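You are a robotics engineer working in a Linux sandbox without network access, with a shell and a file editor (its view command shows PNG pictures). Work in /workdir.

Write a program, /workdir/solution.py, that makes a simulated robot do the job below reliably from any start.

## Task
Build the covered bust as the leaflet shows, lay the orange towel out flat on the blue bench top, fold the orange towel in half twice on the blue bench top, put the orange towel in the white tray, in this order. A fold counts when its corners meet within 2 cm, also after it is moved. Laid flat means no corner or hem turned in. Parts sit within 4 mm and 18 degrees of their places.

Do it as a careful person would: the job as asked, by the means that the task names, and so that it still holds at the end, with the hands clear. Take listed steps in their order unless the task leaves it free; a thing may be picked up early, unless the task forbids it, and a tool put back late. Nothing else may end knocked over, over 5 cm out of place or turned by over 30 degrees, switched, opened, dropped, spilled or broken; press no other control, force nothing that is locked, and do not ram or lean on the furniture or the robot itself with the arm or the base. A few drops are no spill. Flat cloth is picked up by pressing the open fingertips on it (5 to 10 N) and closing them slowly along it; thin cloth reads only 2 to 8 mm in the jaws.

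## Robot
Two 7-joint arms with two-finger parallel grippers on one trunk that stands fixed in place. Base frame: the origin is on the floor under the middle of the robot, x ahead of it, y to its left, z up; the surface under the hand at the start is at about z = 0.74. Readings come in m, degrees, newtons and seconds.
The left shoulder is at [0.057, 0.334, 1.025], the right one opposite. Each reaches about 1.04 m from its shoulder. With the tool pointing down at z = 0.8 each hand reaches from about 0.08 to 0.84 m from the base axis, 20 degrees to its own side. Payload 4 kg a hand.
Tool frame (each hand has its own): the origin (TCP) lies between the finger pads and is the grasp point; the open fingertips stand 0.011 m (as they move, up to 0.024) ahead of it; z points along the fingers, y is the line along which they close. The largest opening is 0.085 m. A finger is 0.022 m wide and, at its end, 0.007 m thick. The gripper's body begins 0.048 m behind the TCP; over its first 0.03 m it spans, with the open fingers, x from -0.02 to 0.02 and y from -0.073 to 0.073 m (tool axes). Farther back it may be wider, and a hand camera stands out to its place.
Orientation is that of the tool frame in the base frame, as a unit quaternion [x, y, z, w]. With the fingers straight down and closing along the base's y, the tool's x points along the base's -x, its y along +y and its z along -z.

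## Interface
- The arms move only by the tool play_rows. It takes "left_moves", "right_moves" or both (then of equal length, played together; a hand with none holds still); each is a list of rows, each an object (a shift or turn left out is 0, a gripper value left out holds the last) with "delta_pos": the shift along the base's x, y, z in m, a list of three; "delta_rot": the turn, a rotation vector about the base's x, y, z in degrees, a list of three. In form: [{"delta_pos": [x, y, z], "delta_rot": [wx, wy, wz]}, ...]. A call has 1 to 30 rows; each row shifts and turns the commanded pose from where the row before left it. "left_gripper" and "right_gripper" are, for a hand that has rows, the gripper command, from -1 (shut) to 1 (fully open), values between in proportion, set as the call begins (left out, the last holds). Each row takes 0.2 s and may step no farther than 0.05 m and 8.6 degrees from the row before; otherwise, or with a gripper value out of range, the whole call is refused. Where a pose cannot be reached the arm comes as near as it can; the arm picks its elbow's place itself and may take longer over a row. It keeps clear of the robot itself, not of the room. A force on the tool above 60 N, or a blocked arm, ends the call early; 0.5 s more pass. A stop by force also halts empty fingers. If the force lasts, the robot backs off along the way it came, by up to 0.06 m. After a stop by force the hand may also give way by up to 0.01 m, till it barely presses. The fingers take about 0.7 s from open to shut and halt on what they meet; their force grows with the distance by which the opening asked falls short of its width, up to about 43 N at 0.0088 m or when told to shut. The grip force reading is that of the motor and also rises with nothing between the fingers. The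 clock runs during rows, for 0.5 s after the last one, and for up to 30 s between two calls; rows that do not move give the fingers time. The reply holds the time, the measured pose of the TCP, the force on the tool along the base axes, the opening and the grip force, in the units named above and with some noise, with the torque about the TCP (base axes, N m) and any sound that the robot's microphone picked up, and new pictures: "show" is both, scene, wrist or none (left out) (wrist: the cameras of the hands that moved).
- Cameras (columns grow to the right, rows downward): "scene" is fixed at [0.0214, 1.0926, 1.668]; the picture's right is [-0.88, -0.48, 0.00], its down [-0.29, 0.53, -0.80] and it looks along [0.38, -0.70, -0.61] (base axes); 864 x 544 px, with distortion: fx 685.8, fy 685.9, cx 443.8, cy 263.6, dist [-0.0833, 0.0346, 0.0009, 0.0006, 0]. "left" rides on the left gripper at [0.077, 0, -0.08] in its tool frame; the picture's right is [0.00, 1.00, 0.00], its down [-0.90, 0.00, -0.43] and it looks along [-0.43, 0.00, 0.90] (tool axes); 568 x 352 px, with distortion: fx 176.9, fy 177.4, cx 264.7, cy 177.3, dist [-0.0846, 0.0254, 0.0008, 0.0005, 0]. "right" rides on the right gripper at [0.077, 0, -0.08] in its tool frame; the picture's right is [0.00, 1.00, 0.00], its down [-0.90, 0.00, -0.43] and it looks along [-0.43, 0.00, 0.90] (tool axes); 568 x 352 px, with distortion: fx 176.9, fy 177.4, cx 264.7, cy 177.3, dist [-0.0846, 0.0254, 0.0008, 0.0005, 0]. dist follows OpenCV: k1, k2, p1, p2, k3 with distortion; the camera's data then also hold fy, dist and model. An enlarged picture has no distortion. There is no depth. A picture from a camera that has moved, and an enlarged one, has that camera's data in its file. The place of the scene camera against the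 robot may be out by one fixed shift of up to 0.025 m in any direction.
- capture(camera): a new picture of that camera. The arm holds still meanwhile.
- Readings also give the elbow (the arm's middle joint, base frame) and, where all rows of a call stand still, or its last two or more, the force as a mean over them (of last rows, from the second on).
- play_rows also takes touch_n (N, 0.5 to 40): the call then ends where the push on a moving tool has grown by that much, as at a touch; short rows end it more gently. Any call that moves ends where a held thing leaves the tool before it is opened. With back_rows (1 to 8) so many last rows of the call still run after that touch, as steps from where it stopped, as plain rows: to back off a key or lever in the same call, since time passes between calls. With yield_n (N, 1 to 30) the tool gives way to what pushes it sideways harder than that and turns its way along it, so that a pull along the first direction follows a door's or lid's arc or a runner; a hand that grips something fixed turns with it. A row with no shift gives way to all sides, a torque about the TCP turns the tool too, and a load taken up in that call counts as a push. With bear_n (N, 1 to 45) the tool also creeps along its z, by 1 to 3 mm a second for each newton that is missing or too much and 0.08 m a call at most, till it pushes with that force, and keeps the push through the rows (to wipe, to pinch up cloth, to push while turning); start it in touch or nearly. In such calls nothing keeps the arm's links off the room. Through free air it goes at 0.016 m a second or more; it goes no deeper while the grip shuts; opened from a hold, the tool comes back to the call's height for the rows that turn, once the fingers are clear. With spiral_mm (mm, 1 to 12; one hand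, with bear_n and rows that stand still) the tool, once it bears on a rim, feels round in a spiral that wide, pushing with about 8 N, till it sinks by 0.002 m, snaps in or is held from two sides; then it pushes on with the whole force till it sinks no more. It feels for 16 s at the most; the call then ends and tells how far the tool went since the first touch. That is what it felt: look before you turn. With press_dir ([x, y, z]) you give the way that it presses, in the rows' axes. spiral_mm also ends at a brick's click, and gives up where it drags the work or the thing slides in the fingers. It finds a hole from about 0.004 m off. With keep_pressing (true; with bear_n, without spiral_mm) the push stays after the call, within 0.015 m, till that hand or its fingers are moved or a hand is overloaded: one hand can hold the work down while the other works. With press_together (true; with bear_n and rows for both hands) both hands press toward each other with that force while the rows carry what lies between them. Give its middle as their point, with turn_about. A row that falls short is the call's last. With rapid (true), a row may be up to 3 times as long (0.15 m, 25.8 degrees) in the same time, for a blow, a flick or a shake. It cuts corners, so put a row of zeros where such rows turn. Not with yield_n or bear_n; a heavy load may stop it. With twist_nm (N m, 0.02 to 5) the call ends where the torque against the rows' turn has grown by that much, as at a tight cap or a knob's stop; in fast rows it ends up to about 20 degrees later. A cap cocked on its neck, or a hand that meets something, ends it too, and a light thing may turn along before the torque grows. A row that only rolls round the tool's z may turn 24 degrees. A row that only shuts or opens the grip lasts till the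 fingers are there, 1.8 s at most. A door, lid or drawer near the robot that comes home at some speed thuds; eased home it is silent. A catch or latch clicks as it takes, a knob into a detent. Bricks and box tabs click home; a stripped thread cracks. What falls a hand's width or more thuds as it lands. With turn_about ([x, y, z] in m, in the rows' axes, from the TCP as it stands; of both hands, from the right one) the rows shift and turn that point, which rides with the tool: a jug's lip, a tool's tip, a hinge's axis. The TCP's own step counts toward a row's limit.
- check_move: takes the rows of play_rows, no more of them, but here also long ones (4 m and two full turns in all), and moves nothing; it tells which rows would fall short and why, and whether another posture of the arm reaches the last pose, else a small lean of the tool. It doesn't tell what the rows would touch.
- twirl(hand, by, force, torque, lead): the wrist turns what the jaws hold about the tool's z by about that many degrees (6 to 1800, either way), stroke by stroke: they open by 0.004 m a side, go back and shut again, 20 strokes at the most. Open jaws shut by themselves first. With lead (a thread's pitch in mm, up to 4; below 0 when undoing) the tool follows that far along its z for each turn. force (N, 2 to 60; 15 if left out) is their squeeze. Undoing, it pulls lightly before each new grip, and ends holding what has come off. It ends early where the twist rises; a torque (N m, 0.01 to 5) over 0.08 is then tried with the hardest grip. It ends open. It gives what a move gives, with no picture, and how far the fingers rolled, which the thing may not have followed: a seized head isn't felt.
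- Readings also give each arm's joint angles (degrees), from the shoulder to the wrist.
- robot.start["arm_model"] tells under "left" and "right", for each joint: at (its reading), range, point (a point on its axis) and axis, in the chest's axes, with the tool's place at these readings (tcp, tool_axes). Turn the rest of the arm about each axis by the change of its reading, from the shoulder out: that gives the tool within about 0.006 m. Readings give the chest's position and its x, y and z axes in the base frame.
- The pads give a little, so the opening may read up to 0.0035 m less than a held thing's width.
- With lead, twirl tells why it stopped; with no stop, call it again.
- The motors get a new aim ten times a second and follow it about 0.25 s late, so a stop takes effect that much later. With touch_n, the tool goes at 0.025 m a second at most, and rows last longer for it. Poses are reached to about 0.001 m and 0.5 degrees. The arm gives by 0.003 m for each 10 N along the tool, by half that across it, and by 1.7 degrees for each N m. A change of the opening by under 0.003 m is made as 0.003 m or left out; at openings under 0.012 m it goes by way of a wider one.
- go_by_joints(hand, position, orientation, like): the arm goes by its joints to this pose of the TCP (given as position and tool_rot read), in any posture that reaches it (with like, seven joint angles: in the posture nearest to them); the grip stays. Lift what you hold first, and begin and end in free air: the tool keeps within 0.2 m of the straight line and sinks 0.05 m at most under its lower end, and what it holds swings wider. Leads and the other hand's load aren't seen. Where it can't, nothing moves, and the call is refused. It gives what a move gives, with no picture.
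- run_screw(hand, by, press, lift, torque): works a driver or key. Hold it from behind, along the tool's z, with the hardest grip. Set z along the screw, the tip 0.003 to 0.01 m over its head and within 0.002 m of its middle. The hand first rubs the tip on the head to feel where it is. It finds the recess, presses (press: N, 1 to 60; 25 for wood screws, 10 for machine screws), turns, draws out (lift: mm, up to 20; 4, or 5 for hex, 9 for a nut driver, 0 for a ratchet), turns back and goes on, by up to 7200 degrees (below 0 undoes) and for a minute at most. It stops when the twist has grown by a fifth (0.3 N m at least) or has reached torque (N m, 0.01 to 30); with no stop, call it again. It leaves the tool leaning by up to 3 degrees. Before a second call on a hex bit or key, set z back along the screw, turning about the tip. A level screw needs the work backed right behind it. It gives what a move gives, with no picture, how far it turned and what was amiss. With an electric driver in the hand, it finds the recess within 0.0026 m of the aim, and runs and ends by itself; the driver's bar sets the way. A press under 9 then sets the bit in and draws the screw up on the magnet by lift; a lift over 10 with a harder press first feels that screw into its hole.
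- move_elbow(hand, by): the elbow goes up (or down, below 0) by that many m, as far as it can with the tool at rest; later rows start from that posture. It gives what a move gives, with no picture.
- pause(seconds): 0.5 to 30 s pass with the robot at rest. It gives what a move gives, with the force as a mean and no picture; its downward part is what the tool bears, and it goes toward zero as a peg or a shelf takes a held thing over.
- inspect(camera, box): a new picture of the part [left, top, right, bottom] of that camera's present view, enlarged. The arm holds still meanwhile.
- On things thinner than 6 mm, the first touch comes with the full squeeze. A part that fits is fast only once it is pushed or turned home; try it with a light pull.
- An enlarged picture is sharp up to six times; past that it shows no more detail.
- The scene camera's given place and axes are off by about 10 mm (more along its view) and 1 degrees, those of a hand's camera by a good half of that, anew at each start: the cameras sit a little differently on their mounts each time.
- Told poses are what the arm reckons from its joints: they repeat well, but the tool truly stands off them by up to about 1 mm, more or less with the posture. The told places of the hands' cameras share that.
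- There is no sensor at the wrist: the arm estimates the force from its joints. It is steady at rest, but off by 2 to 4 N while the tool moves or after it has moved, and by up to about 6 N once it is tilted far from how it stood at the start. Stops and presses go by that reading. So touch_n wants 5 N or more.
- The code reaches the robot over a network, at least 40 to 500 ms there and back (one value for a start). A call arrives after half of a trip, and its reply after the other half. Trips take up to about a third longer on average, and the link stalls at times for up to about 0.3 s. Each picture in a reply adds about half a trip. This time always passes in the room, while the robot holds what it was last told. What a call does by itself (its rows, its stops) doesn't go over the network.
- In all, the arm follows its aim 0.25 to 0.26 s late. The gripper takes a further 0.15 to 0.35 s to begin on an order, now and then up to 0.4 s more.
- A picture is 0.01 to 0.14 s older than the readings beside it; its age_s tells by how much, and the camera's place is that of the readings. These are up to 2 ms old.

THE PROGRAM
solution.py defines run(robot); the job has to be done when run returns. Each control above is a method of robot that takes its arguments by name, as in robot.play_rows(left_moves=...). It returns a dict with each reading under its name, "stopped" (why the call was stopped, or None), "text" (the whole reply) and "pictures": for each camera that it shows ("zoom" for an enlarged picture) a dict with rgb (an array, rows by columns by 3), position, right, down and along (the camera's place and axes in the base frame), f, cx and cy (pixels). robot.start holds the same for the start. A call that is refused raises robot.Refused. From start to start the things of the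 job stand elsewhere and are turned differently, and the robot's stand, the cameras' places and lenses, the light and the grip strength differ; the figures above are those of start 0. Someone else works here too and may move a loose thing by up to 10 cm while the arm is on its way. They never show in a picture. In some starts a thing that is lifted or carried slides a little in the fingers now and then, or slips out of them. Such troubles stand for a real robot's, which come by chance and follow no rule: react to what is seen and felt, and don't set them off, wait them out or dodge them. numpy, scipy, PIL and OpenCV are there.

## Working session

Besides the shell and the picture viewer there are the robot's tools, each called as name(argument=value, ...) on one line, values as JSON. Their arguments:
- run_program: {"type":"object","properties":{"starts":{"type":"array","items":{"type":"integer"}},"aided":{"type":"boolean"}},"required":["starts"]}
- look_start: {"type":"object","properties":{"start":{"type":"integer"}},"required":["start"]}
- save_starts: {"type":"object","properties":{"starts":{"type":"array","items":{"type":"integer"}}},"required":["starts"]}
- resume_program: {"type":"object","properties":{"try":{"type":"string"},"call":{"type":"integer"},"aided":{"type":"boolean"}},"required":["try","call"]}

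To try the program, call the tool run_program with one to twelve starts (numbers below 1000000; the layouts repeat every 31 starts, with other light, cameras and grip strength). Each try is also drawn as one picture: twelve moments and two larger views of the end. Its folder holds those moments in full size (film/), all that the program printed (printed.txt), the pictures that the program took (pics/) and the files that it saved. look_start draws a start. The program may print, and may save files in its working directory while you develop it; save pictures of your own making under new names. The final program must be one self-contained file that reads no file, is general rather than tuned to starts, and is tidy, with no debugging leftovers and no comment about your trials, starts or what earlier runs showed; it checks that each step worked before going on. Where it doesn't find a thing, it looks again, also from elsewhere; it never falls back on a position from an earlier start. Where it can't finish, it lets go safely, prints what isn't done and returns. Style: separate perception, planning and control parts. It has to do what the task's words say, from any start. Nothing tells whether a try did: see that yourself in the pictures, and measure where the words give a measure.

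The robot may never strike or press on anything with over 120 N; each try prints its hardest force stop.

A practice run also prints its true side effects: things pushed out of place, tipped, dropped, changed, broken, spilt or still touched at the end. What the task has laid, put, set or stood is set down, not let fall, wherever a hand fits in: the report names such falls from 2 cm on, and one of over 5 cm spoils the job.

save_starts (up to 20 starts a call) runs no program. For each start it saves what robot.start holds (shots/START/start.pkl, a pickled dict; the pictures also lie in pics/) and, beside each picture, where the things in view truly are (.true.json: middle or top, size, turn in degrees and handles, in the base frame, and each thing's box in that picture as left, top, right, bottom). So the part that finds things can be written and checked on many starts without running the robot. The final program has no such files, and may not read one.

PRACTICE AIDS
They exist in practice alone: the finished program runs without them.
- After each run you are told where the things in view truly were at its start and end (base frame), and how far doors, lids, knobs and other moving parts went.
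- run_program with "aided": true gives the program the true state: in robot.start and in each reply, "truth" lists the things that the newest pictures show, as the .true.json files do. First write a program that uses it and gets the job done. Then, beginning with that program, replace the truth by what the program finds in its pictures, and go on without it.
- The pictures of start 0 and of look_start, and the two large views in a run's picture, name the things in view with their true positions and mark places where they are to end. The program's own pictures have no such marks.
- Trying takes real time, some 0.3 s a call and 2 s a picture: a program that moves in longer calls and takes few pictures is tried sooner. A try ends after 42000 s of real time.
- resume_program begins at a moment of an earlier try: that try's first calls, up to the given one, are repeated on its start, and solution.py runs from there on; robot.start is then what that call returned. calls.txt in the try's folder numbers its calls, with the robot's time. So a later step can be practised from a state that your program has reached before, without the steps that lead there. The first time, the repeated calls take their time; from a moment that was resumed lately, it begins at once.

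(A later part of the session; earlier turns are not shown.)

```bash
cd /workdir && cat src/45_cloth_plan.py src/30_cloth.py
```

```text
# ======================================================================================
# Planning: pinches of the towel and the paths that lay it
# ======================================================================================

PINCH_OPENING = 0.038
PINCH_DEPTH = 0.035
PINCH_INSET = 0.013
HEM_MARGIN = 0.05
STROKE = 0.045
SHUT_FINGERTIP = 0.0238
# spot: where the fingers meet; inward: from the edge into the cloth, where only the outer finger is to move, else zero
Pinch = namedtuple("Pinch", "spot inward opening press", defaults=(np.zeros(2), PINCH_OPENING, 7))
# front: the x of the bench's front edge; middle: the y about which the towel is laid; columns: what stands round it
Site = namedtuple("Site", "front middle columns")


def find_site(front, columns):
    """The strip of the bench, from its front edge on, that has room for the open towel and suits both arms best."""
    beside = columns[columns[:, 0] - columns[:, 2] < front + TOWEL_WIDTH + 0.02]
    middles = np.arange(-0.3, 0.2, 0.005)
    gaps = np.abs(middles[:, None] - beside[:, 1]) - beside[:, 2] - TOWEL_LENGTH / 2 - 0.2 * (beside[:, 3] - BENCH_Z)
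    middle = middles[np.argmax(np.minimum(gaps.min(axis=1, initial=1.0), 0.04) - 0.1 * np.abs(middles))]
    return Site(front, middle, columns)


def fingertips_at(spot, attitude, height=0.0):
    """The waypoint that puts the lowest edge of the fingertips at that spot and height."""
    along = tool_rotation(attitude).apply(UP)
    return at_height(spot, height + 0.011 * np.linalg.norm(along[:2])) - along * SHUT_FINGERTIP, attitude


def raised(waypoint, by):
    return waypoint[0] + by * UP, waypoint[1]


def shifted(waypoint, by):
    return waypoint[0] + np.r_[by, 0], waypoint[1]


def hand_over(hand, spot, height, yaw, site, lean=(0.0, 0.0)):
    """The waypoint with the fingertips there, leaned further if a tall neighbour or the arm's length asks for it."""
    azimuth = heading(spot - SHOULDER[hand][:2])
    yaw = azimuth + SIDE[hand] * np.clip(SIDE[hand] * (yaw - azimuth), 20, 305)
    tall = site.columns[site.columns[:, 3] > BENCH_Z + 0.1]
    toward = min(tall[:, :2] - spot, key=np.linalg.norm, default=np.zeros(2))
    for extra in range(0, 30, 5):
        waypoint = fingertips_at(spot, np.r_[yaw, lean + extra * unit(toward)], height)
        if clearance(waypoint, hand_balls(PINCH_OPENING), tall) > 0.018:
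            break
    return fingertips_at(spot, leaned_to_reach(hand, *waypoint)[1], height)


def workable(paths, site, opening=PINCH_OPENING, gap=0.004):
    """Whether all waypoints of the paths {hand: waypoints} are within reach and clear of the things round the site."""
    return all(reachable(hand, *waypoint) and clearance(waypoint, hand_balls(opening), site.columns) > gap
               for hand, path in paths.items() for waypoint in path)


def open_fingers(pinch, waypoint):
    """Where the hand comes down for the pinch that ends at the waypoint."""
    return shifted(waypoint, -pinch.inward * pinch.opening / 2)


def approaches(holds):
    """Paths from high above down to where the open fingers are about to touch; holds are {hand: (pinch, waypoint)}."""
    return {hand: [leaned_to_reach(hand, *raised(open_fingers(*hold), by)) for by in (0.24, 0.11, 0.04, 0.007)]
            for hand, hold in holds.items()}


def pinch_waypoints(hand, pinch, site):
    """The ways (cost, waypoint) in which the hand can make the pinch with both fingertips level."""
    for turn, pitch in product((90, -90), range(-40, 41, 8)):
        yaw = heading(pinch.inward) + turn
        waypoint = fingertips_at(pinch.spot, unwound(hand, at_height(pinch.spot, 0), np.r_[yaw, pitch * direction(yaw)]))
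        start = open_fingers(pinch, waypoint)
        if workable({hand: [start, raised(start, 0.05), raised(waypoint, 0.002)]}, site):
            yield abs(pitch) / 8, waypoint


def corner_pinch(corner, hem=None):
    """A pinch across the corner's tip, or else square to that one of its hems."""
    if hem is None:
        inward = unit(corner.hems.sum(axis=0))
        return Pinch(corner.tip + (PINCH_DEPTH + 0.008) * inward, inward)
    along, other = corner.hems[hem], corner.hems[1 - hem]
    inward = unit(other - (other @ along) * along)
    return Pinch(corner.tip + PINCH_INSET * along + PINCH_DEPTH * other, inward)


def on_the_bench(pinch, site):
    return min(pinch.spot[0], pinch.spot[0] - pinch.opening * pinch.inward[0]) > site.front + 0.007


def hem_pinches(cloth):
    """Pairs of pinches (worth, pinches, short) on what may be one hem: at both its corners, or at one and farther along."""
    for one, two in combinations(cloth.corners, 2):
        length, line = np.linalg.norm(two.tip - one.tip), unit(two.tip - one.tip)
        hems = np.argmax(one.hems @ line), np.argmin(two.hems @ line)
        askew = np.degrees(np.arccos(np.clip([one.hems[hems[0]] @ line, -two.hems[hems[1]] @ line], -1, 1)))
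        short = hems[0] == one.striped, hems[1] == two.striped
        full = TOWEL_WIDTH if short[0] else TOWEL_LENGTH
        worth = (np.sqrt(one.score * two.score) * np.exp(-(askew @ askew) / 50 ** 2)
                 * np.interp(length / full, [0.5, 0.7, 0.9, 1.04, 1.1], [0, 0.6, 1, 1, 0])
                 * (0.1 if short[0] != short[1] else 0.7 if short[0] else 1) * (1 if hems[0] != hems[1] else 0.5))
        yield worth, [corner_pinch(one, hems[0]), corner_pinch(two, hems[1])], any(short)
    for corner, hem in product(cloth.corners, (0, 1)):
        points = cloth.hem_from(corner, hem)
        length = np.linalg.norm(points[-1] - corner.tip)
        if length > 0.14:
            first = corner_pinch(corner, hem)
            inward = turned(unit(points[-1] - points[-6]), 90)
            inward *= np.sign(inward @ first.inward)
            worth = corner.score * np.interp(length, [0.14, 0.25], [0.28, 0.38])
            yield worth, [first, Pinch(points[-3] + PINCH_DEPTH * inward, inward)], hem == corner.striped


def long_side_pinches(cloth):
    """Pairs of pinches (worth, pinches, short) at the ends of the near and the far side of a towel that lies open."""
    for side, inward in ((0, cloth.box.axes[0]), (2, -cloth.box.axes[0])):
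        gaps, points = cloth.shortfall(side), np.linspace(*cloth.box.corners[side:side + 2], 25)
        ends = np.argmin(gaps[:3] + [0, 0.007, 0.014]), 24 - np.argmin(gaps[:-4:-1] + [0, 0.007, 0.014])
        along = unit(points[-1] - points[0])
        tips = [cloth.outline[np.linalg.norm(cloth.outline - points[end], axis=1).argmin()] for end in ends]
        yield (1 - 8 * (gaps[0] + gaps[-1]),
               [Pinch(tip + way * PINCH_INSET * along + PINCH_DEPTH * inward, inward) for tip, way in zip(tips, (1, -1))], False)


def gap_between(waypoints):
    """The least gap between the two hands."""
    balls = hand_balls(PINCH_OPENING)
    left, right = (position + tool_rotation(attitude).apply(balls[:, :3]) for position, attitude in waypoints)
    return (np.linalg.norm(left[:, None] - right, axis=2) - balls[:, 3] - balls[:, 3:]).min()


def hoisting_paths(holds, site):
    """Paths that take two pinches up and side by side, with the pads facing the robot."""
    left, right = (holds[hand][0].spot for hand in SIDE)
    span, swing = np.linalg.norm(left - right), wrap(90 - heading(left - right))
    start, end = (left + right) / 2, np.array([site.front + 0.1, site.middle])
    paths = {hand: [] for hand in SIDE}
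    for (hand, side), share in product(SIDE.items(), np.linspace(0, 1, 5)):
        pinch, (_, attitude) = holds[hand]
        turn = swing + wrap(-heading(pinch.inward) - swing, 180)
        spot = start + share * (end - start) + side * span / 2 * direction(90 - (1 - share) * swing)
        paths[hand].append(hand_over(hand, spot, 0.08 + 0.24 * share, attitude[0] + share * turn, site, (1 - share) * attitude[1:]))
    return paths


def two_hand_holds(pinches, site):
    """Holds of two pinches and the hoisting paths on from them, the handiest first."""
    options = []
    for order in (pinches, pinches[::-1]):
        crossing = abs(wrap(heading(order[0].spot - order[1].spot) - 90))
        for ways in product(*(pinch_waypoints(hand, pinch, site) for hand, pinch in zip(SIDE, order))):
            gap = gap_between([waypoint for _, waypoint in ways])
            if crossing < 115 and gap > 0.012:
                holds = {hand: (pinch, waypoint) for hand, pinch, (_, waypoint) in zip(SIDE, order, ways)}
                options.append((sum(cost for cost, _ in ways) + crossing / 30 - 50 * min(gap, 0.06), holds))
    for _, holds in sorted(options, key=lambda option: option[0]):
        paths = hoisting_paths(holds, site)
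        if workable(paths, site) and min(map(gap_between, zip(*paths.values()))) > 0.012:
            yield holds, paths


def paths_across_front(site, span, yaws, course, skew=0.0):
    """Paths of the two hands side by side through a course of (distance from the front edge, height)."""
    return {hand: [hand_over(hand, [site.front + ahead, site.middle] + side * span / 2 * direction(90 + skew),
                             height, yaws[hand] + skew, site) for ahead, height in course] for hand, side in SIDE.items()}


def forward_paths(site, span, yaws):
    """Paths that lay a hanging sheet by drawing it up over the bench's front edge."""
    beyond = site.columns[np.abs(site.columns[:, 1] - site.middle) < span / 2 + 0.02]
    end = min(HEM_MARGIN + TOWEL_WIDTH - PINCH_DEPTH, beyond[:, 0].min(initial=2.0) - site.front - 0.04)
    course = [(-0.045, 0.28), (-0.045, 0.09), (0.035, 0.04), (0.14, 0.03), (end - 0.03, 0.02), (end, 0.005)]
    return paths_across_front(site, span, yaws, course)


def sideways_paths(site, span, yaws, inward):
    """Paths (and their way along y) that swing a hanging sheet round and lay it across the bench, the best first."""
    x = site.front + HEM_MARGIN + PINCH_INSET + max(span, 0.2) / 2
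    course = [(0.5, -0.08, 0.37), (0.9, -0.17, 0.37), (1, -0.18, 0.33), (1, -0.11, 0.27), (1, 0, 0.16), (1, 0.12, 0.03), (1, 0.165, 0.005)]
    options = sorted(product((90, -90, 65, -65), (1, -1), (15, 30, 40)),
                     key=lambda option: option[2] - abs(option[0]) + option[1] * (20 * turned(inward, option[0])[1] - 3))
    for swing, way, lean in options:
        paths = {hand: [hand_over(hand, [x, site.middle + way * ahead] + side * span / 2 * direction(90 + share * swing),
                                  height, yaws[hand] + share * swing, site, (0, -side * share * lean))
                        for share, ahead, height in course] for hand, side in SIDE.items()}
        if workable(paths, site):
            yield paths, way


def trailing_path(hand, start, middle, site):
    """The path that hangs the towel from one pinch and then lays it across the bench toward the hand's own side."""
    yaw, x = SIDE[hand] * 180, site.front + 0.14
    end = site.middle + (0.27 if hand == "left" else -0.16)
    above = [(middle + start[0][:2]) / 2, (middle + [x, site.middle]) / 2]
    return [raised(start, 0.06), hand_over(hand, above[0], 0.22, (2 * start[1][0] + yaw) / 3, site),
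            hand_over(hand, above[1], 0.4, (start[1][0] + 2 * yaw) / 3, site),
            *(hand_over(hand, np.array([x, end - SIDE[hand] * back]), height, yaw, site)
              for back, height in ((0.43, 0.45), (0.42, 0.4), (0.35, 0.32), (0.2, 0.16), (0.07, 0.03), (0, 0.005)))]


def one_hand_holds(cloth, site):
    """Holds by which to hang the towel from one hand, those at its own corners first."""
    pinches = [(corner.score, corner_pinch(corner)) for corner in cloth.corners]
    for point in cloth.outline[::40]:
        inward = unit(cloth.middle - point)
        pinches.append((np.linalg.norm(cloth.middle - point) - 0.3, Pinch(point + PINCH_DEPTH * inward, inward)))
    options = []
    for (score, pinch), hand in product(pinches, SIDE):
        for cost, waypoint in pinch_waypoints(hand, pinch, site) if on_the_bench(pinch, site) else ():
            trails = SIDE[hand] * turned(pinch.inward, SIDE[hand] * 180 - waypoint[1][0])[1] < 0
            options.append((cost - 10 * score - 2 * trails, {hand: (pinch, waypoint)}))
    return [holds for _, holds in sorted(options, key=lambda option: option[0])]


def corner_stroke(cloth, site, corner):
    """The hold (hand, waypoint) of one hand on the open towel, and the other's path that strokes that corner outward."""
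    stroker, holder = ("left", "right") if corner in (0, 3) else ("right", "left")
    tip = cloth.box.corners[corner]
    way = unit(tip - cloth.middle)
    yaw = SIDE[stroker] * 90 + wrap(heading(way), 180)
    start = min(-0.06, -0.035 - 2 * cloth.corner_gaps[corner])
    for end in np.arange(0.008, -0.025, -0.004):
        course = [(start - 0.02, 0.03), (start - 0.015, 0.012), (start, 0.0045), (end, 0.0045), (end, 0.05)]
        path = [hand_over(stroker, tip + ahead * way, height, yaw, site) for ahead, height in course]
        if workable({stroker: path}, site, 0.0):
            return holder, hand_over(holder, cloth.middle - 0.09 * way, 0, SIDE[holder] * 90, site), stroker, path
    return None


def smoothing_drag(cloth, site, suspect, tried):
    """A drag of the open towel away from its worst side, which unrolls what is turned under there; or None.

    Returns that side and, for each hand, the waypoint at which it presses and its shift. The suspect side goes first.
    """
    corners, axes, sides = cloth.box
    lacking = np.maximum([TOWEL_WIDTH, TOWEL_LENGTH] - sides, 0)
    missing = {side: cloth.shortfall(side).max() + lacking[side % 2] for side in {0, 1, 2, 3} - tried}
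    for side in sorted(missing, key=lambda side: 0.003 * (side % 2) - 0.008 * (side == suspect) - missing[side]):
        way, leading = axes[side % 2] * (1 if side < 2 else -1), corners[[side - 2, side - 1]]
        aims = dict(zip(SIDE, leading[np.argsort(-leading[:, 1])]))
        if side % 2:
            aims = {"left" if way[1] > 0 else "right": leading.mean(axis=0)}
        for length in np.arange(np.clip(2 * missing[side], 0.035, 0.07), 0.02, -0.01) if missing[side] > 0.008 else ():
            drags = {}
            for hand, aim in aims.items():
                aim = aim + [max(site.front + 0.017 - aim[0] - length * way[0], 0), 0]
                waypoint = hand_over(hand, cloth.nearest_inside(aim, 0.014), 0, SIDE[hand] * 90, site)
                drags[hand] = waypoint, length * way + 0.004 * SIDE[hand] * axes[1]
            if workable({hand: [start, shifted(start, by)] for hand, (start, by) in drags.items()}, site, 0.012, 0.008):
                return side, drags
    return None


# ======================================================================================
# Planning: the folds and the way into the tray
# ======================================================================================
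# Several layers are taken together by their faces, with a nearly level hand, where they overhang the bench's edge.

OVERHANG = 0.024  # more than this droops
EDGE_OPENING = 0.06
TWO_LAYERS, FOUR_LAYERS = 0.0019, 0.0036  # the least that they read in the jaws
< truncated lines 265-313 >
... {}
    for hand, side in SIDE.items():
        spot = ends[hand] - side * inset * along + 0.002 * turned(along, 90)  # the upper half lies inside the bend
        holds[hand] = Pinch(spot, opening=0.04), hand_over(hand, spot, 0, heading(along) - 90 + yaws[hand], site)
        paths[hand] = [raised(holds[hand][1], 0.16), *hang[hand], *lay[hand]]
    return holds, paths


def second_fold(strip, held, site):
    """The right hand's slants at the start and end of the turn of the strip's left half, and both hands' paths.

    The left hand is at the held waypoint, on the first crease; the right takes the open corner. Each turns half round.
    """
    left_end, right_end = strip.tips[:2]
    along = unit(left_end - right_end)
    ahead = turned(along, -90)

    def mirrored(spot):
        return spot - (2 * spot - left_end - right_end) @ along * along

    start = Slant(np.array([site.front - 0.013, left_end[1] - 0.018]), 30, 90, 72)
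    end = Slant(mirrored(start.spot) - 0.004 * along + 0.002 * ahead, 2 * heading(ahead) - start.bearing, -90, 75)
    crease = held[0][:2] + SHUT_FINGERTIP * tool_rotation(held[1]).apply(UP)[:2]
    paths = {hand: [] for hand in SIDE}
    # share of the way, share of the turn, height, and how far the left hand leans toward its camera
    for share, turn, height, pitch in ((0.08, 0.12, 0.031, 5), (0.25, 0.32, 0.074, 15), (0.45, 0.5, 0.09, 23), (0.6, 0.65, 0.068, 25),
                                       (0.75, 0.79, 0.045, 25), (0.92, 0.95, 0.02, 14), (1, 1, 0.01, 8)):
        slant = Slant(*(first + share * (last - first) for first, last in zip(start, end)))
        paths["right"].append(pad_at(slant._replace(roll=90 - 180 * turn), height + 0.003))
        spot = crease + share * (mirrored(crease) - crease) - (0.002 * share + 0.005 * np.sin(np.pi * share)) * ahead
        yaw = held[1][0] + 178 * turn
        paths["left"].append(hand_over("left", spot, height + 0.006, yaw, site, pitch * direction(yaw)))
    return start, end, paths


def slide_to_edge(packet, crease_side, site):
    """The right hand's press on the folded towel, and the legs (shift, turn) that make its second crease overhang.

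    None if it does so already. The towel is turned well inside the bench's edge.
    """
    middle, turn = packet.box.corners.mean(axis=0), wrap(180 - heading(packet.axis_near(crease_side)))
    goal = np.array([site.front - OVERHANG - 0.004 + TOWEL_LENGTH / 4, site.middle - 0.14])
    if 0.02 < site.front - packet.nearest_x(middle[1]) < 0.04 and abs(middle[1] - goal[1]) < 0.025 and abs(turn) < 10:
        return None
    inside = np.array([site.front + 0.13, site.middle - 0.1])
    legs = [(inside - middle, turn), (goal - inside, 0)] if abs(turn) > 20 else [(goal - middle, turn)]
    return hand_over("right", middle, -0.002, -90 - turn, site), legs


def stowing(packet, tray, site):
    """The right hand's slants where it takes the folded towel by its crease and lets it go, and the path between them.

    The towel is hung up, and drawn in over the tray's far rim.
    """
    start = Slant(np.array([site.front - 0.011, packet.tips[:2, 1].mean()]), heading(packet.box.axes[0]), -90, 72)
    end = Slant(tray[:2] - 0.07 * direction(tray[2]), tray[2], -90, 45)
    rise = [pad_at(start._replace(spot=start.spot + [ahead, 0], lean=lean), height)
            for ahead, lean, height in ((0.008, 55, 0.06), (0.06, 30, 0.14), (0.13, 15, 0.225))]
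    lay = [pad_at(backed_off(end, -ahead)._replace(lean=lean), height) for ahead, lean, height in
           ((0.215, 15, 0.225), (0.215, 15, 0.19), (0.17, 20, 0.165), (0.1, 30, 0.1), (0.03, 40, 0.04), (0, 45, 0.02))]
    return start, end, rise + lay
# ======================================================================================
# Perception: the towel
# ======================================================================================

TOWEL_WIDTH, TOWEL_LENGTH = 0.274, 0.375  # the stripes run beside the short hems
STRIPES = np.repeat(np.float32([0, 1, 0, 1, 0]), [12, 18, 13, 18, 12])  # their lightness, each half millimetre across
STRIPES_INSET = 0.0415  # from the hem to the middle of the pair
# hems: the directions of the two edges that leave the tip; striped: which of them has the stripes beside it;
# score: how much it looks like one of the towel's own corners rather than the end of a fold
Corner = namedtuple("Corner", "tip hems striped score")
Box = namedtuple("Box", "corners axes sides")  # corners: near left, near right, far right, far left


class Cloth:
    """The towel's outline and stripes, as a view from above shows them."""

    def __init__(self, view, near, height=0.002):
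        self.view, self.height = view, height
        self.grid = grid = Grid(near[:2] - 0.35, near[:2] + 0.35, 0.001)
        orange, stripes = (grid.draw(view, view.shows(material, 1), height) for material in ("cloth", "stripe"))
        body = cv2.morphologyEx(orange, cv2.MORPH_OPEN, grid.disc(0.008))
        orange &= cv2.dilate(cv2.morphologyEx(body, cv2.MORPH_CLOSE, grid.disc(0.045)), grid.disc(0.01))
        banded = orange | stripes & cv2.morphologyEx(orange, cv2.MORPH_CLOSE, grid.disc(0.09))
        patches = contours_of(cv2.medianBlur(cv2.morphologyEx(banded, cv2.MORPH_CLOSE, disc(5)), 3))
        patch = max(patches, key=cv2.contourArea, default=np.zeros((1, 1, 2), np.int32))
        self.mask = cv2.fillPoly(np.zeros_like(orange), [patch], 1)
        self.stripes = self.mask & stripes
        self.outline = grid.outline(patch)
        self.area = self.mask.sum() * grid.cell ** 2
        self.middle = grid.spots(self.mask).mean(axis=0)
        in_sight = cv2.erode(grid.draw(view, np.ones(view.rgb.shape[:2], np.uint8), height), disc(9), borderValue=0)
        self.whole = bool(grid.sample(in_sight, self.outline).all())

    def edge(self, index, way, start, end):
        """The outline's points between those distances from one of its points, going that way round."""
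        points = self.outline[(index + way * np.arange(int(2 * end / self.grid.cell))) % len(self.outline)]
        far = np.maximum.accumulate(np.linalg.norm(points - points[0], axis=1))
        return points[(far >= min(start, far[-1])) & (far <= end)]

    @cached_property
    def corners(self):
        """The points of the outline, the likest to one of the towel's own corners first."""
        ahead, behind = (np.roll(self.outline, steps, axis=0) for steps in (-18, 18))
        bulge = np.linalg.norm((ahead + behind) / 2 - self.outline, axis=1) * self.grid.sample(self.mask, (ahead + behind) / 2)
        peaks = np.nonzero((bulge > 0.007) & (bulge == maximum_filter1d(bulge, 31, mode="wrap")))[0]
        peaks = peaks[np.diff(peaks, prepend=-9) > 8]
        return sorted(map(self.corner_at, peaks), key=lambda corner: -corner.score)

    def corner_at(self, index):
        tip = self.outline[index]
        edges = [self.edge(index, way, 0.004, 0.026) for way in (1, -1)]
        hems = np.array([unit(edge[len(edge) // 2:].mean(axis=0) - edge[:len(edge) // 2 + 1].mean(axis=0)) for edge in edges])
        bend = np.degrees(np.arccos(np.clip(hems[0] @ hems[1], -1, 1)))
        blunt = 0.0
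        if 30 < bend < 150:
            reach = np.linalg.solve(np.c_[hems[0], -hems[1]], edges[1].mean(axis=0) - edges[0].mean(axis=0))[0]
            blunt = np.linalg.norm(edges[0].mean(axis=0) + reach * hems[0] - tip)

        def striped(along, inside):
            spots = np.array(list(product(np.linspace(*along, 12), np.linspace(*inside, 12))))
            return [self.grid.sample(self.stripes, tip + spots @ order).mean() for order in (hems, hems[::-1])]

        crossing = striped((0.022, 0.05), (0.004, 0.022))
        score = (np.exp(-((bend - 90) / 35) ** 2 - (blunt / 0.008) ** 2) * min(max(crossing) / 0.35 + 0.05, 1)
                 * (1 - min(crossing)) ** 2 * (1 - striped((0.002, 0.018), (0.002, 0.018))[0]) ** 4)
        return Corner(tip, hems, int(np.argmin(crossing)), float(score))

    def hem_from(self, corner, hem):
        """The outline from the corner on for as long as it runs smoothly, and so still is that hem."""
        index = np.linalg.norm(self.outline - corner.tip, axis=1).argmin()
        points = self.edge(index, 1 - 2 * hem, 0, TOWEL_WIDTH)[::6]
        ways = np.array([heading(b - a) for a, b in zip(points, points[3:])]) - heading(corner.hems[hem])
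        kinks = (np.abs(wrap(ways[3:] - ways[:-3])) > 28) | (np.abs(wrap(ways[3:])) > 45)
        return points[:np.argmax(np.r_[kinks, True]) + 4]

    @cached_property
    def box(self):
        """The least rectangle round the outline, with its axes (about along x and y) and its sides along them."""
        middle, _, angle = cv2.minAreaRect(self.outline.astype(np.float32))
        axes = turned(np.eye(2), wrap(angle, 90))
        sides = np.ptp(self.outline @ axes.T, axis=0)
        return Box(middle + np.array([[-1, 1], [-1, -1], [1, -1], [1, 1]]) * sides / 2 @ axes, axes, sides)

    def shortfall(self, side):
        """How far the outline stays inside that side of its box (near, right, far, left), along the side."""
        return cKDTree(self.outline).query(np.linspace(*self.box.corners[[side, (side + 1) % 4]], 25))[0]

    @cached_property
    def corner_gaps(self):
        """How far the outline stays from each corner of its quadrilateral."""
        return cKDTree(self.outline).query(self.quadrilateral[0])[0]

    @cached_property
    def tips(self):
        """The points of the outline that are nearest to the corners of its box."""
        return self.outline[cKDTree(self.outline).query(self.box.corners)[1]]

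    def nearest_x(self, y):
        """How near to the robot the outline comes at that y."""
        return self.outline[np.abs(self.outline[:, 1] - y) < 0.008, 0].min(initial=1.0)

    def nearest_inside(self, spot, inset):
        """The point nearest to the spot that lies so far inside the outline."""
        spots = self.grid.spots(cv2.distanceTransform(self.mask, cv2.DIST_L2, 5) * self.grid.cell >= inset)
        return spots[np.linalg.norm(spots - spot, axis=1).argmin()]

    @cached_property
    def quadrilateral(self):
        """The four corners in which the outline's straightened sides meet, and how far the outline is off them."""
        corners = self.box.corners
        for _ in range(3):
            gaps = np.array([distance_to_segment(self.outline, a, b) for a, b in zip(corners, np.roll(corners, -1, axis=0))])
            sides = [self.outline[gaps.argmin(axis=0) == side].astype(np.float32) for side in range(4)]
            if min(map(len, sides)) < 20:
                return corners, np.inf
            lines = [cv2.fitLine(side, cv2.DIST_L1, 0, 1e-4, 1e-4).reshape(2, 2) for side in sides]
            corners = np.array([a[1] + a[0] * np.linalg.lstsq(np.c_[a[0], -b[0]], b[1] - a[1], rcond=None)[0][0]
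                                for a, b in zip(lines[-1:] + lines[:-1], lines)])
        return corners, max(gaps.min(axis=0).max(), cKDTree(self.outline).query(corners)[0].max())

    def lies_flat(self):
        """Whether the outline is the whole towel's rectangle, with its long side across the bench."""
        corners, off = self.quadrilateral
        sides = np.linalg.norm(corners - np.roll(corners, 1, axis=0), axis=1)
        return self.whole and off < 0.008 and np.abs(sides - [TOWEL_WIDTH, TOWEL_LENGTH] * 2).max() < 0.008

    def lies_open(self):
        """Whether the towel lies across the bench with no more than a hem or a corner turned in."""
        return self.area > 0.84 * TOWEL_WIDTH * TOWEL_LENGTH and np.abs(self.box.sides - [TOWEL_WIDTH, TOWEL_LENGTH]).max() < 0.05

    def axis_near(self, way):
        return max(np.r_[self.box.axes, -self.box.axes], key=lambda axis: axis @ way)

    def overhang(self, end, side):
        """How far the lower layers stand out from the top layer's corner, toward that striped end and that open side.

        The top layer's stripes run to its corner; where they step aside, they are those of a lower layer.
        """
        axes = np.array([self.axis_near(end), self.axis_near(side)])
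        outline = (self.outline - self.middle) @ axes.T
        along, across = outline[:, 0].max() + np.arange(-0.1, 0, 0.0005), np.arange(0, 0.1, 0.001)
        green = self.view.sample(self.middle + np.dstack(np.meshgrid(along, across)) @ axes, self.height)[..., 1]
        match = cv2.matchTemplate(green, STRIPES[None], cv2.TM_CCOEFF)
        course, strength = along[match.argmax(axis=1) + len(STRIPES) // 2], match.max(axis=1)
        steps = np.abs(course[4:] - course[:-4]) > 0.0022
        last = np.argmax(np.r_[steps | (strength[2:-2] < 0.5 * strength[0]), True]) + 2
        corner = np.array([course[max(last - 5, 0)] + STRIPES_INSET, across[last]])
        return outline[(outline > corner - 0.07).all(axis=1)].max(axis=0, initial=0) - corner

    def span(self, way, aside):
        """How far the outline reaches along that way, on the line that runs so far to the left of its middle."""
        along, across = ((self.outline - self.middle) @ np.c_[way, turned(way, 90)]).T
        along = along[np.abs(across - aside) < 0.018]
        return np.ptp(along) if len(along) else 0.0

    def lies_halved(self):
        """Whether the towel lies across the bench, doubled toward the robot, with the upper corners on the lower ones."""
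        ahead, left = self.box.axes
        return (self.whole and abs(self.span(left, 0.04) - TOWEL_LENGTH - 0.003) < 0.011
                and all(abs(self.span(ahead, aside) - TOWEL_WIDTH / 2) < 0.01 for aside in (-0.13, 0, 0.06))
                and all(self.overhang(end, -ahead).max() < 0.008 for end in (left, -left)))

    def lies_quartered(self, crease_side):
        """Whether the doubled towel is folded once more, with its four corners together."""
        ahead = self.axis_near(crease_side)
        left = turned(ahead, 90)
        return (self.whole and all(abs(self.span(ahead, aside) - TOWEL_LENGTH / 2) < 0.0075 for aside in (-0.04, 0.04))
                and all(abs(self.span(left, aside) - TOWEL_WIDTH / 2) < slack for aside, slack in ((0.065, 0.011), (-0.06, 0.018)))
                and self.overhang(-ahead, left).max() < 0.0105)

    def still_at(self, view, spot):
        """Whether a later view shows the towel round that spot as this one did."""
        spots = spot + np.array(list(product(np.linspace(-0.035, 0.035, 15), repeat=2)))
        orange, bare = (self.grid.sample(self.grid.draw(view, mask, 0.004), spots)
                        for mask in (view.shows("cloth"), view.shows("bench") & (view.tone[..., 2] > -0.6)))
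        changed = np.where(self.grid.sample(self.mask, spots), bare, orange)
        return changed.mean() < 0.2


def distance_to_segment(points, start, end):
    shares = np.clip((points - start) @ (end - start) / max((end - start) @ (end - start), 1e-12), 0, 1)
    return np.linalg.norm(points - start - shares[:, None] * (end - start), axis=1)
```

```bash
cd /workdir && cat src/00_head.py src/50_control.py src/55_work.py && cat dev/dbg.py dev/d1.py dev/d2.py dev/d3.py
```

```text
"""Build the covered dog bust, spread and fold the orange towel, and put it in the white tray.

The file has four parts:
  perception  turns the hand cameras' pictures into places and shapes,
  planning    chooses grasps and paths from those,
  control     moves the arms and reads them,
  job         runs the steps in their order and checks each of them.
Lengths are in metres and angles in degrees, in the robot's base frame.
"""
from collections import namedtuple
from functools import cached_property
from itertools import combinations, islice, product

import cv2
import numpy as np
from scipy.ndimage import maximum_filter1d
from scipy.optimize import least_squares
from scipy.spatial import ConvexHull, cKDTree
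from scipy.spatial.transform import Rotation

BENCH_Z = 0.74
SIDE = {"left": 1, "right": -1}
UP = np.array([0.0, 0.0, 1.0])


class Trouble(Exception):
    """A step that cannot be finished."""


def wrap(angle, period=360.0):
    return (angle + period / 2) % period - period / 2


def heading(vector):
    return float(np.degrees(np.arctan2(vector[1], vector[0])))


def direction(angle):
    return np.array([np.cos(np.radians(angle)), np.sin(np.radians(angle))])


def turned(points, angle):
    """Points (x, y or x, y, z) turned about the vertical."""
    points = np.array(points, float)
    c, s = direction(angle)
    points[..., :2] = points[..., :2] @ np.array([[c, s], [-s, c]])
    return points


def unit(vector):
    return vector / max(np.linalg.norm(vector), 1e-9)


def at_height(xy, height):
    """The point that lies so high over the bench."""
    return np.array([xy[0], xy[1], BENCH_Z + height])


def tool_rotation(attitude):
    """Attitude is (yaw, lean to x, lean to y); all zero has the fingers down, closing along y."""
    yaw, lean_x, lean_y = attitude
    return (Rotation.from_rotvec([lean_y, -lean_x, 0], degrees=True)
            * Rotation.from_euler("z", yaw, degrees=True) * Rotation.from_quat([0, 1, 0, 0]))


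def tool_attitude(rotation, near_yaw):
    x, y, z = rotation.apply(UP)
    lean = np.degrees(np.arctan2(np.hypot(x, y), -z)) * unit(np.array([x, y]))
    yaw = heading((Rotation.from_rotvec([-lean[1], lean[0], 0], degrees=True) * rotation).apply([-1, 0, 0]))
    return np.array([near_yaw + wrap(yaw - near_yaw), *lean])


# ======================================================================================
# Control
# ======================================================================================

FULL_OPENING = 0.085
HOME = {hand: (np.array([0.38, side * 0.33, 1.09]), np.array([side * 90.0, 0, 0])) for hand, side in SIDE.items()}
DOWN = [0, 0, -1]
EASY_POSTURE = [0, 10, 0, 95, 0, 75, 75]


def gripper_command(opening):
    return float(np.clip(2 * opening / FULL_OPENING - 1, -1, 1))


class Arms:
    """Moves the two hands along waypoints (position, attitude) and keeps their latest readings."""

    def __init__(self, robot):
        self.robot = robot
        self.reading = robot.start
        self.lens = {hand: robot.start["pictures"][hand] for hand in SIDE}
        self.mount = {hand: np.zeros(6) for hand in SIDE}
        self.bench_tone = {hand: np.zeros(3) for hand in SIDE}
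        self.yaw = {hand: heading(self.position(hand) - SHOULDER[hand])
                    + side * (165 - self.reading[hand + "_joint angles"][6]) for hand, side in SIDE.items()}

    def position(self, hand):
        return np.array(self.reading[hand + "_position"])

    def rotation(self, hand):
        return Rotation.from_quat(self.reading[hand + "_tool_rot"])

    def attitude(self, hand):
        return tool_attitude(self.rotation(hand), self.yaw[hand])

    def waypoint(self, hand):
        return self.position(hand), self.attitude(hand)

    def width(self, hand):
        return self.reading[hand + "_width"]

    def force(self, hand):
        return np.array(self.reading[hand + "_force"])

    def _rows(self, paths, step, turn):
        """Rows that take the hands through their waypoints together, and where they end."""
        now = {hand: self.waypoint(hand) for hand in paths}
        rows = {hand: [] for hand in paths}
        for waypoints in zip(*paths.values()):
            goal = {hand: (now[hand][0] if position is None else np.array(position, float),
                           now[hand][1] if attitude is None else np.r_[attitude, 0.0, 0.0][:3])
                    for hand, (position, attitude) in zip(paths, waypoints)}
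            count = max(1, *(int(np.ceil(max(np.linalg.norm(goal[hand][0] - now[hand][0]) / step,
                                             np.linalg.norm(goal[hand][1] - now[hand][1]) / turn)))
                             for hand in paths))
            for hand in paths:
                attitudes = np.linspace(now[hand][1], goal[hand][1], count + 1)
                for before, after in zip(attitudes, attitudes[1:]):
                    change = tool_rotation(after) * tool_rotation(before).inv()
                    rows[hand].append({"delta_pos": ((goal[hand][0] - now[hand][0]) / count).tolist(),
                                       "delta_rot": change.as_rotvec(degrees=True).tolist()})
            now = goal
        return rows, now

    def follow(self, paths, step=0.045, turn=8.0, opening=None, rest=0, **options):
        """Play paths {hand: waypoints}; None in a waypoint keeps that part. True if all got to their ends."""
        rows, ends = self._rows(paths, step, turn)
        for hand in paths:
            rows[hand] += [{"delta_pos": [0, 0, 0]}] * rest
            if opening is not None:
                options[hand + "_gripper"] = gripper_command(opening)
        chunk = 20 if any(abs(ends[hand][1][0] - self.yaw[hand]) > 150 for hand in paths) else 30
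        for first in range(0, len(rows[hand]), chunk):
            moves = {hand + "_moves": rows[hand][first:first + chunk] for hand in paths}
            self.reading = self.robot.play_rows(**moves, **options)
            for hand in paths:
                self.yaw[hand] = self.attitude(hand)[0]
            if self.reading["stopped"]:
                return False
            if "out of reach" in self.reading["text"]:
                break
        return all(np.linalg.norm(self.position(hand) - position) < 0.012
                   and np.linalg.norm(self.attitude(hand) - attitude) < 5 for hand, (position, attitude) in ends.items())

    def go(self, hand, position=None, attitude=None, **options):
        return self.follow({hand: [(position, attitude)]}, **options)

    def shift(self, hand, by, **options):
        return self.go(hand, self.position(hand) + by, **options)

    def grip(self, hands, opening, rest=1, **options):
        """Set the opening with the hands at rest."""
        for hand in hands:
            options[hand + "_moves"] = [{"delta_pos": [0, 0, 0]}] * rest
            options[hand + "_gripper"] = gripper_command(opening)
        self.reading = self.robot.play_rows(**options)

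    def pinch(self, pinches):
        """Press the open fingertips down and gather the cloth for the pinches {hand: pinch}, which are of one kind."""
        (_, _, opening, press), steps = next(iter(pinches.values())), 4
        self.grip(pinches, opening, rest=5, bear_n=press, press_dir=DOWN)
        for step in range(1, steps + 1):
            orders = {hand + "_gripper": gripper_command(opening * (1 - step / steps)) for hand in pinches}
            for hand, pinch in pinches.items():
                orders[hand + "_moves"] = [{"delta_pos": [*(pinch.inward * opening / 2 / steps).tolist(), 0]}, {"delta_pos": [0, 0, 0]}]
            self.reading = self.robot.play_rows(**orders, bear_n=press, press_dir=DOWN)

    def unpinch(self, hands, opening):
        """Open the fingers with a light press, which spreads again what they had gathered."""
        for share in np.linspace(0, 1, 4):
            self.grip(hands, share * opening, rest=2 + (share == 0), bear_n=4, press_dir=DOWN)
        self.follow({hand: [raised(self.waypoint(hand), 0.07)] for hand in hands}, step=0.015)

    def drag(self, legs, opening):
        """Press the fingertips lightly on the cloth, slide it through the legs {hand: [(shift, turn)]}, and rise."""
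        self.grip(legs, opening, rest=4, bear_n=5, press_dir=DOWN)
        for leg in zip(*legs.values()):
            rows = int(np.clip(max(max(abs(turn) / 4, np.linalg.norm(shift) / 0.01) for shift, turn in leg), 10, 30))
            orders = {hand + "_moves": [{"delta_pos": [*(shift / rows).tolist(), 0], "delta_rot": [0, 0, turn / rows]}] * rows
                      for hand, (shift, turn) in zip(legs, leg)}
            self.reading = self.robot.play_rows(**orders, bear_n=5, press_dir=DOWN)
        self.follow({hand: [raised(self.waypoint(hand), 0.05)] for hand in legs}, step=0.02)

    def hold_down(self, hand):
        """Press the shut fingers down until the hand is next moved."""
        self.grip([hand], 0, rest=4, bear_n=8, press_dir=DOWN, keep_pressing=True)

    def tension(self):
        """Twice the pull of what the hands hold between them."""
        return (self.force("right") - self.force("left")) @ unit(self.position("left") - self.position("right"))

    def can_follow(self, paths):
        rows, _ = self._rows(paths, 0.2, 40)
        try:
            text = self.robot.check_move(**{hand + "_moves": rows[hand] for hand in paths})["text"]
        except self.robot.Refused:
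            return False
        return "short" not in text

    def set_down(self):
        """Lower whatever the hands hold until it bears on something, and open them."""
        hands = [hand for hand in SIDE if self.width(hand) > 0.0008 and self.reading[hand + "_finger_force"] > 10]
        if hands:
            self.follow({hand: [(at_height(self.position(hand), 0.03), None)] for hand in hands}, step=0.005, touch_n=7)
            self.grip(hands, FULL_OPENING, rest=4)

    def go_home(self):
        """Raise both hands and draw them in, and undo any awkward posture of the arms."""
        self.follow({hand: [(np.r_[self.position(hand)[:2], max(self.position(hand)[2], 1.0)], None),
                            (HOME[hand][0], [self.yaw[hand]])] for hand in SIDE})
        for hand, (position, attitude) in HOME.items():
            try:
                self.reading = self.robot.go_by_joints(hand=hand, position=position.tolist(), like=EASY_POSTURE,
                                                       orientation=tool_rotation(attitude).as_quat().tolist())
                self.yaw[hand] = attitude[0]
            except self.robot.Refused:
                self.go(hand, position, attitude)

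    def look(self, hand, target, radius):
        """An enlarged view of the hand's camera that takes in that radius round the target."""
        lens, rotation = self.lens[hand], self.rotation(hand)
        local = (rotation.inv().apply(target - self.position(hand)) - CAMERA_PLACE) @ CAMERA_AXES
        flat = local[:2] / local[2]
        flat *= 1 + lens["dist"][0] * (flat @ flat) + lens["dist"][1] * (flat @ flat) ** 2
        size = np.array(lens["rgb"].shape[1::-1])
        half = np.clip(radius * lens["f"] / local[2], size[1] / 12, size[1] / 2)
        middle = np.clip(flat * lens["f"] + [lens["cx"], lens["cy"]], half, size - half)
        return self._enlarge(hand, np.r_[middle - half, middle + half])

    def look_around(self, hand):
        """Four overlapping views that take in what the hand's camera sees clear of the fingers."""
        return [self._enlarge(hand, np.array([left, top, left + 216, top + 134]))
                for top in (0, 100) for left in (70, 244)]

    def _enlarge(self, hand, box):
        reply = self.robot.inspect(camera=hand, box=np.round(box).astype(int).tolist())
        return View(reply["pictures"]["zoom"], self.mount[hand], self.bench_tone[hand])


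# ======================================================================================
# Job: knowing the bench and getting about it
# ======================================================================================

# yaw, lean forward, lean outward, and the spots that the left and the right camera look at
SURVEY = [(30, 0, 0, (0.58, 0.12), (0.58, -0.33)), (95, 12, 0, (0.60, 0.30), (0.60, -0.22)),
          (170, 20, 0, (0.60, 0.45), (0.60, -0.08)), (240, 10, 0, (0.58, 0.30), (0.58, -0.22)),
          (180, 15, 0, (0.58, 0.10), (0.58, -0.38)), (100, 12, 10, (0.62, 0.48), (0.58, -0.12))]


class Workplace:
    """What is known of the things on the bench, and the hands' ways round them."""

    def __init__(self, arms):
        self.arms = arms
        self.plan = None
        self.poses = dict.fromkeys((STAND, *PARTS, COVER))
        self.built = []

    def survey(self, stations=SURVEY):
        """Look the bench over with both hands. The first look also calibrates their cameras."""
        arms, pictures = self.arms, {hand: [] for hand in SIDE}
        arms.go_home()
        for yaw, forward, outward, *spots in stations:
            arms.follow({hand: [viewpoint(at_height(spot, 0), [side * yaw, forward, side * outward], 0.38, 12)]
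                         for (hand, side), spot in zip(SIDE.items(), spots)}, rest=1)
            for hand in SIDE:
                pictures[hand].append([view.picture for view in arms.look_around(hand)])
        arms.follow({hand: [HOME[hand]] for hand in SIDE})
        if self.plan is None:
            for hand in SIDE:
                arms.mount[hand] = fit_mount(pictures[hand])
                arms.bench_tone[hand] = find_bench_tone(sum(pictures[hand], []))
        views = [View(picture, arms.mount[hand], arms.bench_tone[hand])
                 for hand in SIDE for picture in sum(pictures[hand], [])]
        self.plan = BenchPlan(views)
        for thing, old in self.poses.items():
            if thing is STAND and old is not None:
                found = find(views, thing)
                old[:2] = old[:2] if found is None else found[:2]
            elif thing not in self.built:
                self.poses[thing] = find(views, thing)
                debug('surveyed', thing, self.poses[thing])

    def obstacles(self, *but):
        columns = [self.plan.columns()]
        for thing, pose in self.poses.items():
            if thing in self.built and thing not in but:
                columns.append(columns_of(thing, *seat_pose(thing, self.poses[STAND])))
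            elif thing not in but and pose is not None:
                columns.append(columns_of(thing, pose))
        return np.vstack(columns)

    def travel(self, hand, goal, held=None, load=np.zeros((0, 4)), **options):
        """Go to the waypoint over whatever stands in between, feeling the way down where room is scarce.

        The load is balls in the tool frame.
        """
        balls = np.vstack([hand_balls(max(self.arms.width(hand), options.get("opening", 0))), load])
        columns = self.obstacles(held)
        path = route(hand, self.arms.waypoint(hand), goal, balls, columns)
        if len(load) or min(clearance(waypoint, balls, columns) for waypoint in between(*path[-2:])) > 0.02:
            return self.arms.follow({hand: path}, rest=1, **options)
        if not self.arms.follow({hand: path[:-1]}, **options):
            return False
        if not self.arms.go(hand, *goal, rest=1, touch_n=12):
            debug(f'travel short {goal} {self.arms.waypoint(hand)} {self.arms.reading[hand + "_joint angles"]}')
            self.arms.go(hand, *path[-2], step=0.02)
            return False
        return True

    def view_of(self, hand, spot, radius, height=0.3, aside=(0, 0)):
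        """A view of the spot from that height and that far aside, or from as near there as the hand gets."""
        target = at_height(spot, 0.02)
        for extra in (0, 0.05, 0.1):
            goal = best_viewpoint(hand, target, np.r_[aside, height + extra], self.arms.yaw[hand], self.obstacles())
            if goal is not None:
                self.travel(hand, goal, opening=FULL_OPENING)
                break
        return self.arms.look(hand, target, radius)



import pickle,time
TRUTH={};G={};LOG=open('log.txt','w',buffering=1)
def log(*a): print(*a,file=LOG)
np.set_printoptions(precision=1,suppress=True,linewidth=200)
class Spy:
    """dev wrapper: keeps truth, prints stops"""
    def __init__(s,r):
        s._r=r;s.Refused=r.Refused;s.start=dict(r.start);s.note(r.start);s.n=0;s.last=r.start
        if 'left_position' not in s.start or not {'left','right','scene'}<=set(s.start.get('pictures') or {}):
            pics={h:s.note(r.capture(camera=h))['pictures'][h] for h in('left','right','scene')}
            s.start=dict(r.pause(seconds=0.5));s.start['pictures']=pics;s.n=4
        G['spy']=s
    def note(s,r):
        for t in r.get('truth') or []: TRUTH[t['name']+('_top' if 'top' in t else '')]=t
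        if 'left_position' in r: s.last=r
        for n in ('clear dust cover','white tray','bust stand','leaflet'):
            if n in TRUTH and 'watch' in G:
                p=np.array(TRUTH[n]['centre']);q=G['watch'].setdefault(n,p)
                if np.linalg.norm(p-q)>0.0016: log(f'  MOVED #{s.n} {n} {1000*(p-q)}',*[(1000*np.array(s.last[h+'_position']),np.round(G['arms'].attitude(h))) for h in SIDE]);G['watch'][n]=p
        if 'short' in (r.get('text') or '') and 'left_position' in r: log('  SHORT',[x for x in r['text'].split('\n') if 'short' in x][0][:200])
        if r.get('stopped'): log('  STOP',r['time_s'],r['stopped'].split('; the comm')[0])
        return r
    def __getattr__(s,n):
        f=getattr(s._r,n)
        def call(**k):
            s.n+=1
            if n=='play_rows' and 'cols' in G:
                for h in SIDE:
                    p,R=np.array(s.last[h+'_position']),Rotation.from_quat(s.last[h+'_tool_rot']);B=hand_balls(max(s.last[h+'_width'],(k.get(h+'_gripper',-1)+1)*0.0425));best=(1,)
                    for row in k.get(h+'_moves',[]):
                        p=p+row['delta_pos'];R=Rotation.from_rotvec(row.get('delta_rot',[0,0,0]),degrees=True)*R;w=(p,tool_attitude(R,0));c=clearance(w,B,G['cols'])
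                        if c<best[0]: best=(c,w)
                    if best[0]<0.003:
                        import traceback;log(f'  NEAR #{s.n} {h} {1000*best[0]:.0f} at {1000*best[1][0]} {best[1][1]}',[x.name for x in traceback.extract_stack()[-5:-1]])
            return s.note(f(**k))
        return call
def st(A,h):
    r=A.reading;return f"t={r['time_s']} p={r[h+'_position']} F={r[h+'_force']} w={r[h+'_width']} ff={r[h+'_finger_force']}"
def tw():
    t=TRUTH['orange towel'];c=np.array(t['own_corners']);d=np.linalg.norm(c[:,None]-c,axis=2)*1000;return f"{np.round(1000*(c-[0,0,.74])).astype(int).tolist()} open {t['lies_open']} top {1000*(t['top_z']-.74):.0f}"+(f" SPREAD {d.max():.0f}" if d.max()<80 else f" PAIRS {np.sort(d,1)[:,1].max():.0f}" if np.sort(d,1)[:,1].max()<50 else '')
NAMES={'stand':'bust stand','cover':'clear dust cover','plinth':'walnut plinth','neck':'grey bust neck','head':'grey bust head'}
def debug(msg,thing=None,pose=None,level=0.0):
    r=G['spy'].last;o=f"#{G['spy'].n} t{r['time_s']:.0f} {msg}"
    if thing is not None:
        o+=' '+thing.name
        t=TRUTH.get(NAMES[thing.name])
        if pose is None: o+=' None'
        elif t:
            y=t['yaw']+180;q=np.array(t['centre'][:2])+direction(y)*{'head':-0.0192,'neck':-0.0062}.get(thing.name,0)
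            o+=f" true-est {(q-pose[:2])*1000} z {(t['foot_top_z'][0]-0.74-level)*1000:.0f} yaw {wrap(y-pose[2],thing.period or 360) if thing is not COVER else 0:.1f} tilt {t['tilt']}"
        else: o+=f" {pose*[1000,1000,1]}"
    log(o+f" | w {r['left_width']*1000:.1f} F {r['left_force']} j7 {r['left_joint angles'][6]:.0f}")
_v=[0]
def debug_view(view,cloth):
    _v[0]+=1;pickle.dump((view.picture,view.bench_tone,TRUTH['orange towel'],G['arms'].mount[min(SIDE,key=lambda h:np.linalg.norm(G['arms'].position(h)-view.origin))]),open(f'top{_v[0]:02d}.pkl','wb'))
    q,m=cloth.quadrilateral
    log(f"#{G['spy'].n} t{G['spy'].last['time_s']:.0f} VIEW{_v[0]} {tw()} area {cloth.area/.10275:.2f} whole {cloth.whole} misfit {m*1000:.0f} sides {np.linalg.norm(q-np.roll(q,1,0),axis=1)*1000}")
def setup(robot,bust=True):
    """survey and bust, or the state that an earlier try saved"""
    import os
    S=Spy(robot);A=G['arms']=Arms(S);P=Workplace(A)
    if robot.start['time_s']>1:
        import glob
        for f in sorted(glob.glob('/workdir/runs/*/state.pkl'))[::-1]:
            d=pickle.load(open(f,'rb'))
            if np.linalg.norm(d['poses'][0][:2]-TRUTH['blue bench top_top']['top'][:2]-[-0.055,0.29])<0.004: break
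        log('state',f)
        A.mount,A.bench_tone=d['mount'],d['tone'];P.plan=BenchPlan.__new__(BenchPlan);P.plan.__dict__=d['plan'];P.plan.grid=Grid((0.15, -0.95), (1.25, 0.95), 0.005)
        P.poses=dict(zip(P.poses,d['poses']));P.built=list(Bust.order);G['watch']={};G['cols']=P.obstacles();return S,A,P
    P.survey()
    try: Bust(P).build()
    except Trouble as e: log('BUST FAILED',e);A.set_down()
    pickle.dump(dict(mount=A.mount,tone=A.bench_tone,plan={k:v for k,v in P.plan.__dict__.items() if k not in('views','grid')},poses=list(P.poses.values())),open('state.pkl','wb'))
    G['watch']={};G['cols']=P.obstacles();log(f'#{S.n} BUST DONE');return S,A,P
def run(robot):
    S,A,P=setup(robot);A.go_home();T=Towel(P)
    try: T.fold_and_stow();log('DONE')
    except Trouble as e: log(e)
    A.go_home();log('covered',Bust(P).covered());A.go_home()

STEPS=7
def run(robot):
    S,A,P=setup(robot);T=Towel(P)
    try: T.fold_and_stow();log('DONE')
    except Trouble as e: log(e)

STEPS=3
def run(robot):
    S,A,P=setup(robot);T=Towel(P);T.crease_side=direction(90);T.near=np.array([T.site.front+0.08,-0.06]);T.spread=lambda c:log('REJECTED')
    f=A.follow
    def fol(paths,**k):
        if len(paths.get('right',()))==9:
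            for a,b in((0,3),(3,5),(5,7),(7,9)): ok=f({'right':paths['right'][a:b]},**k);scene(A,f'c{b}',r=75,p=A.position('right')-0.08*UP)
            return ok
        return f(paths,**k)
    A.follow=fol
    try: T.fold_and_stow();log('DONE')
    except Trouble as e: log(e)
```

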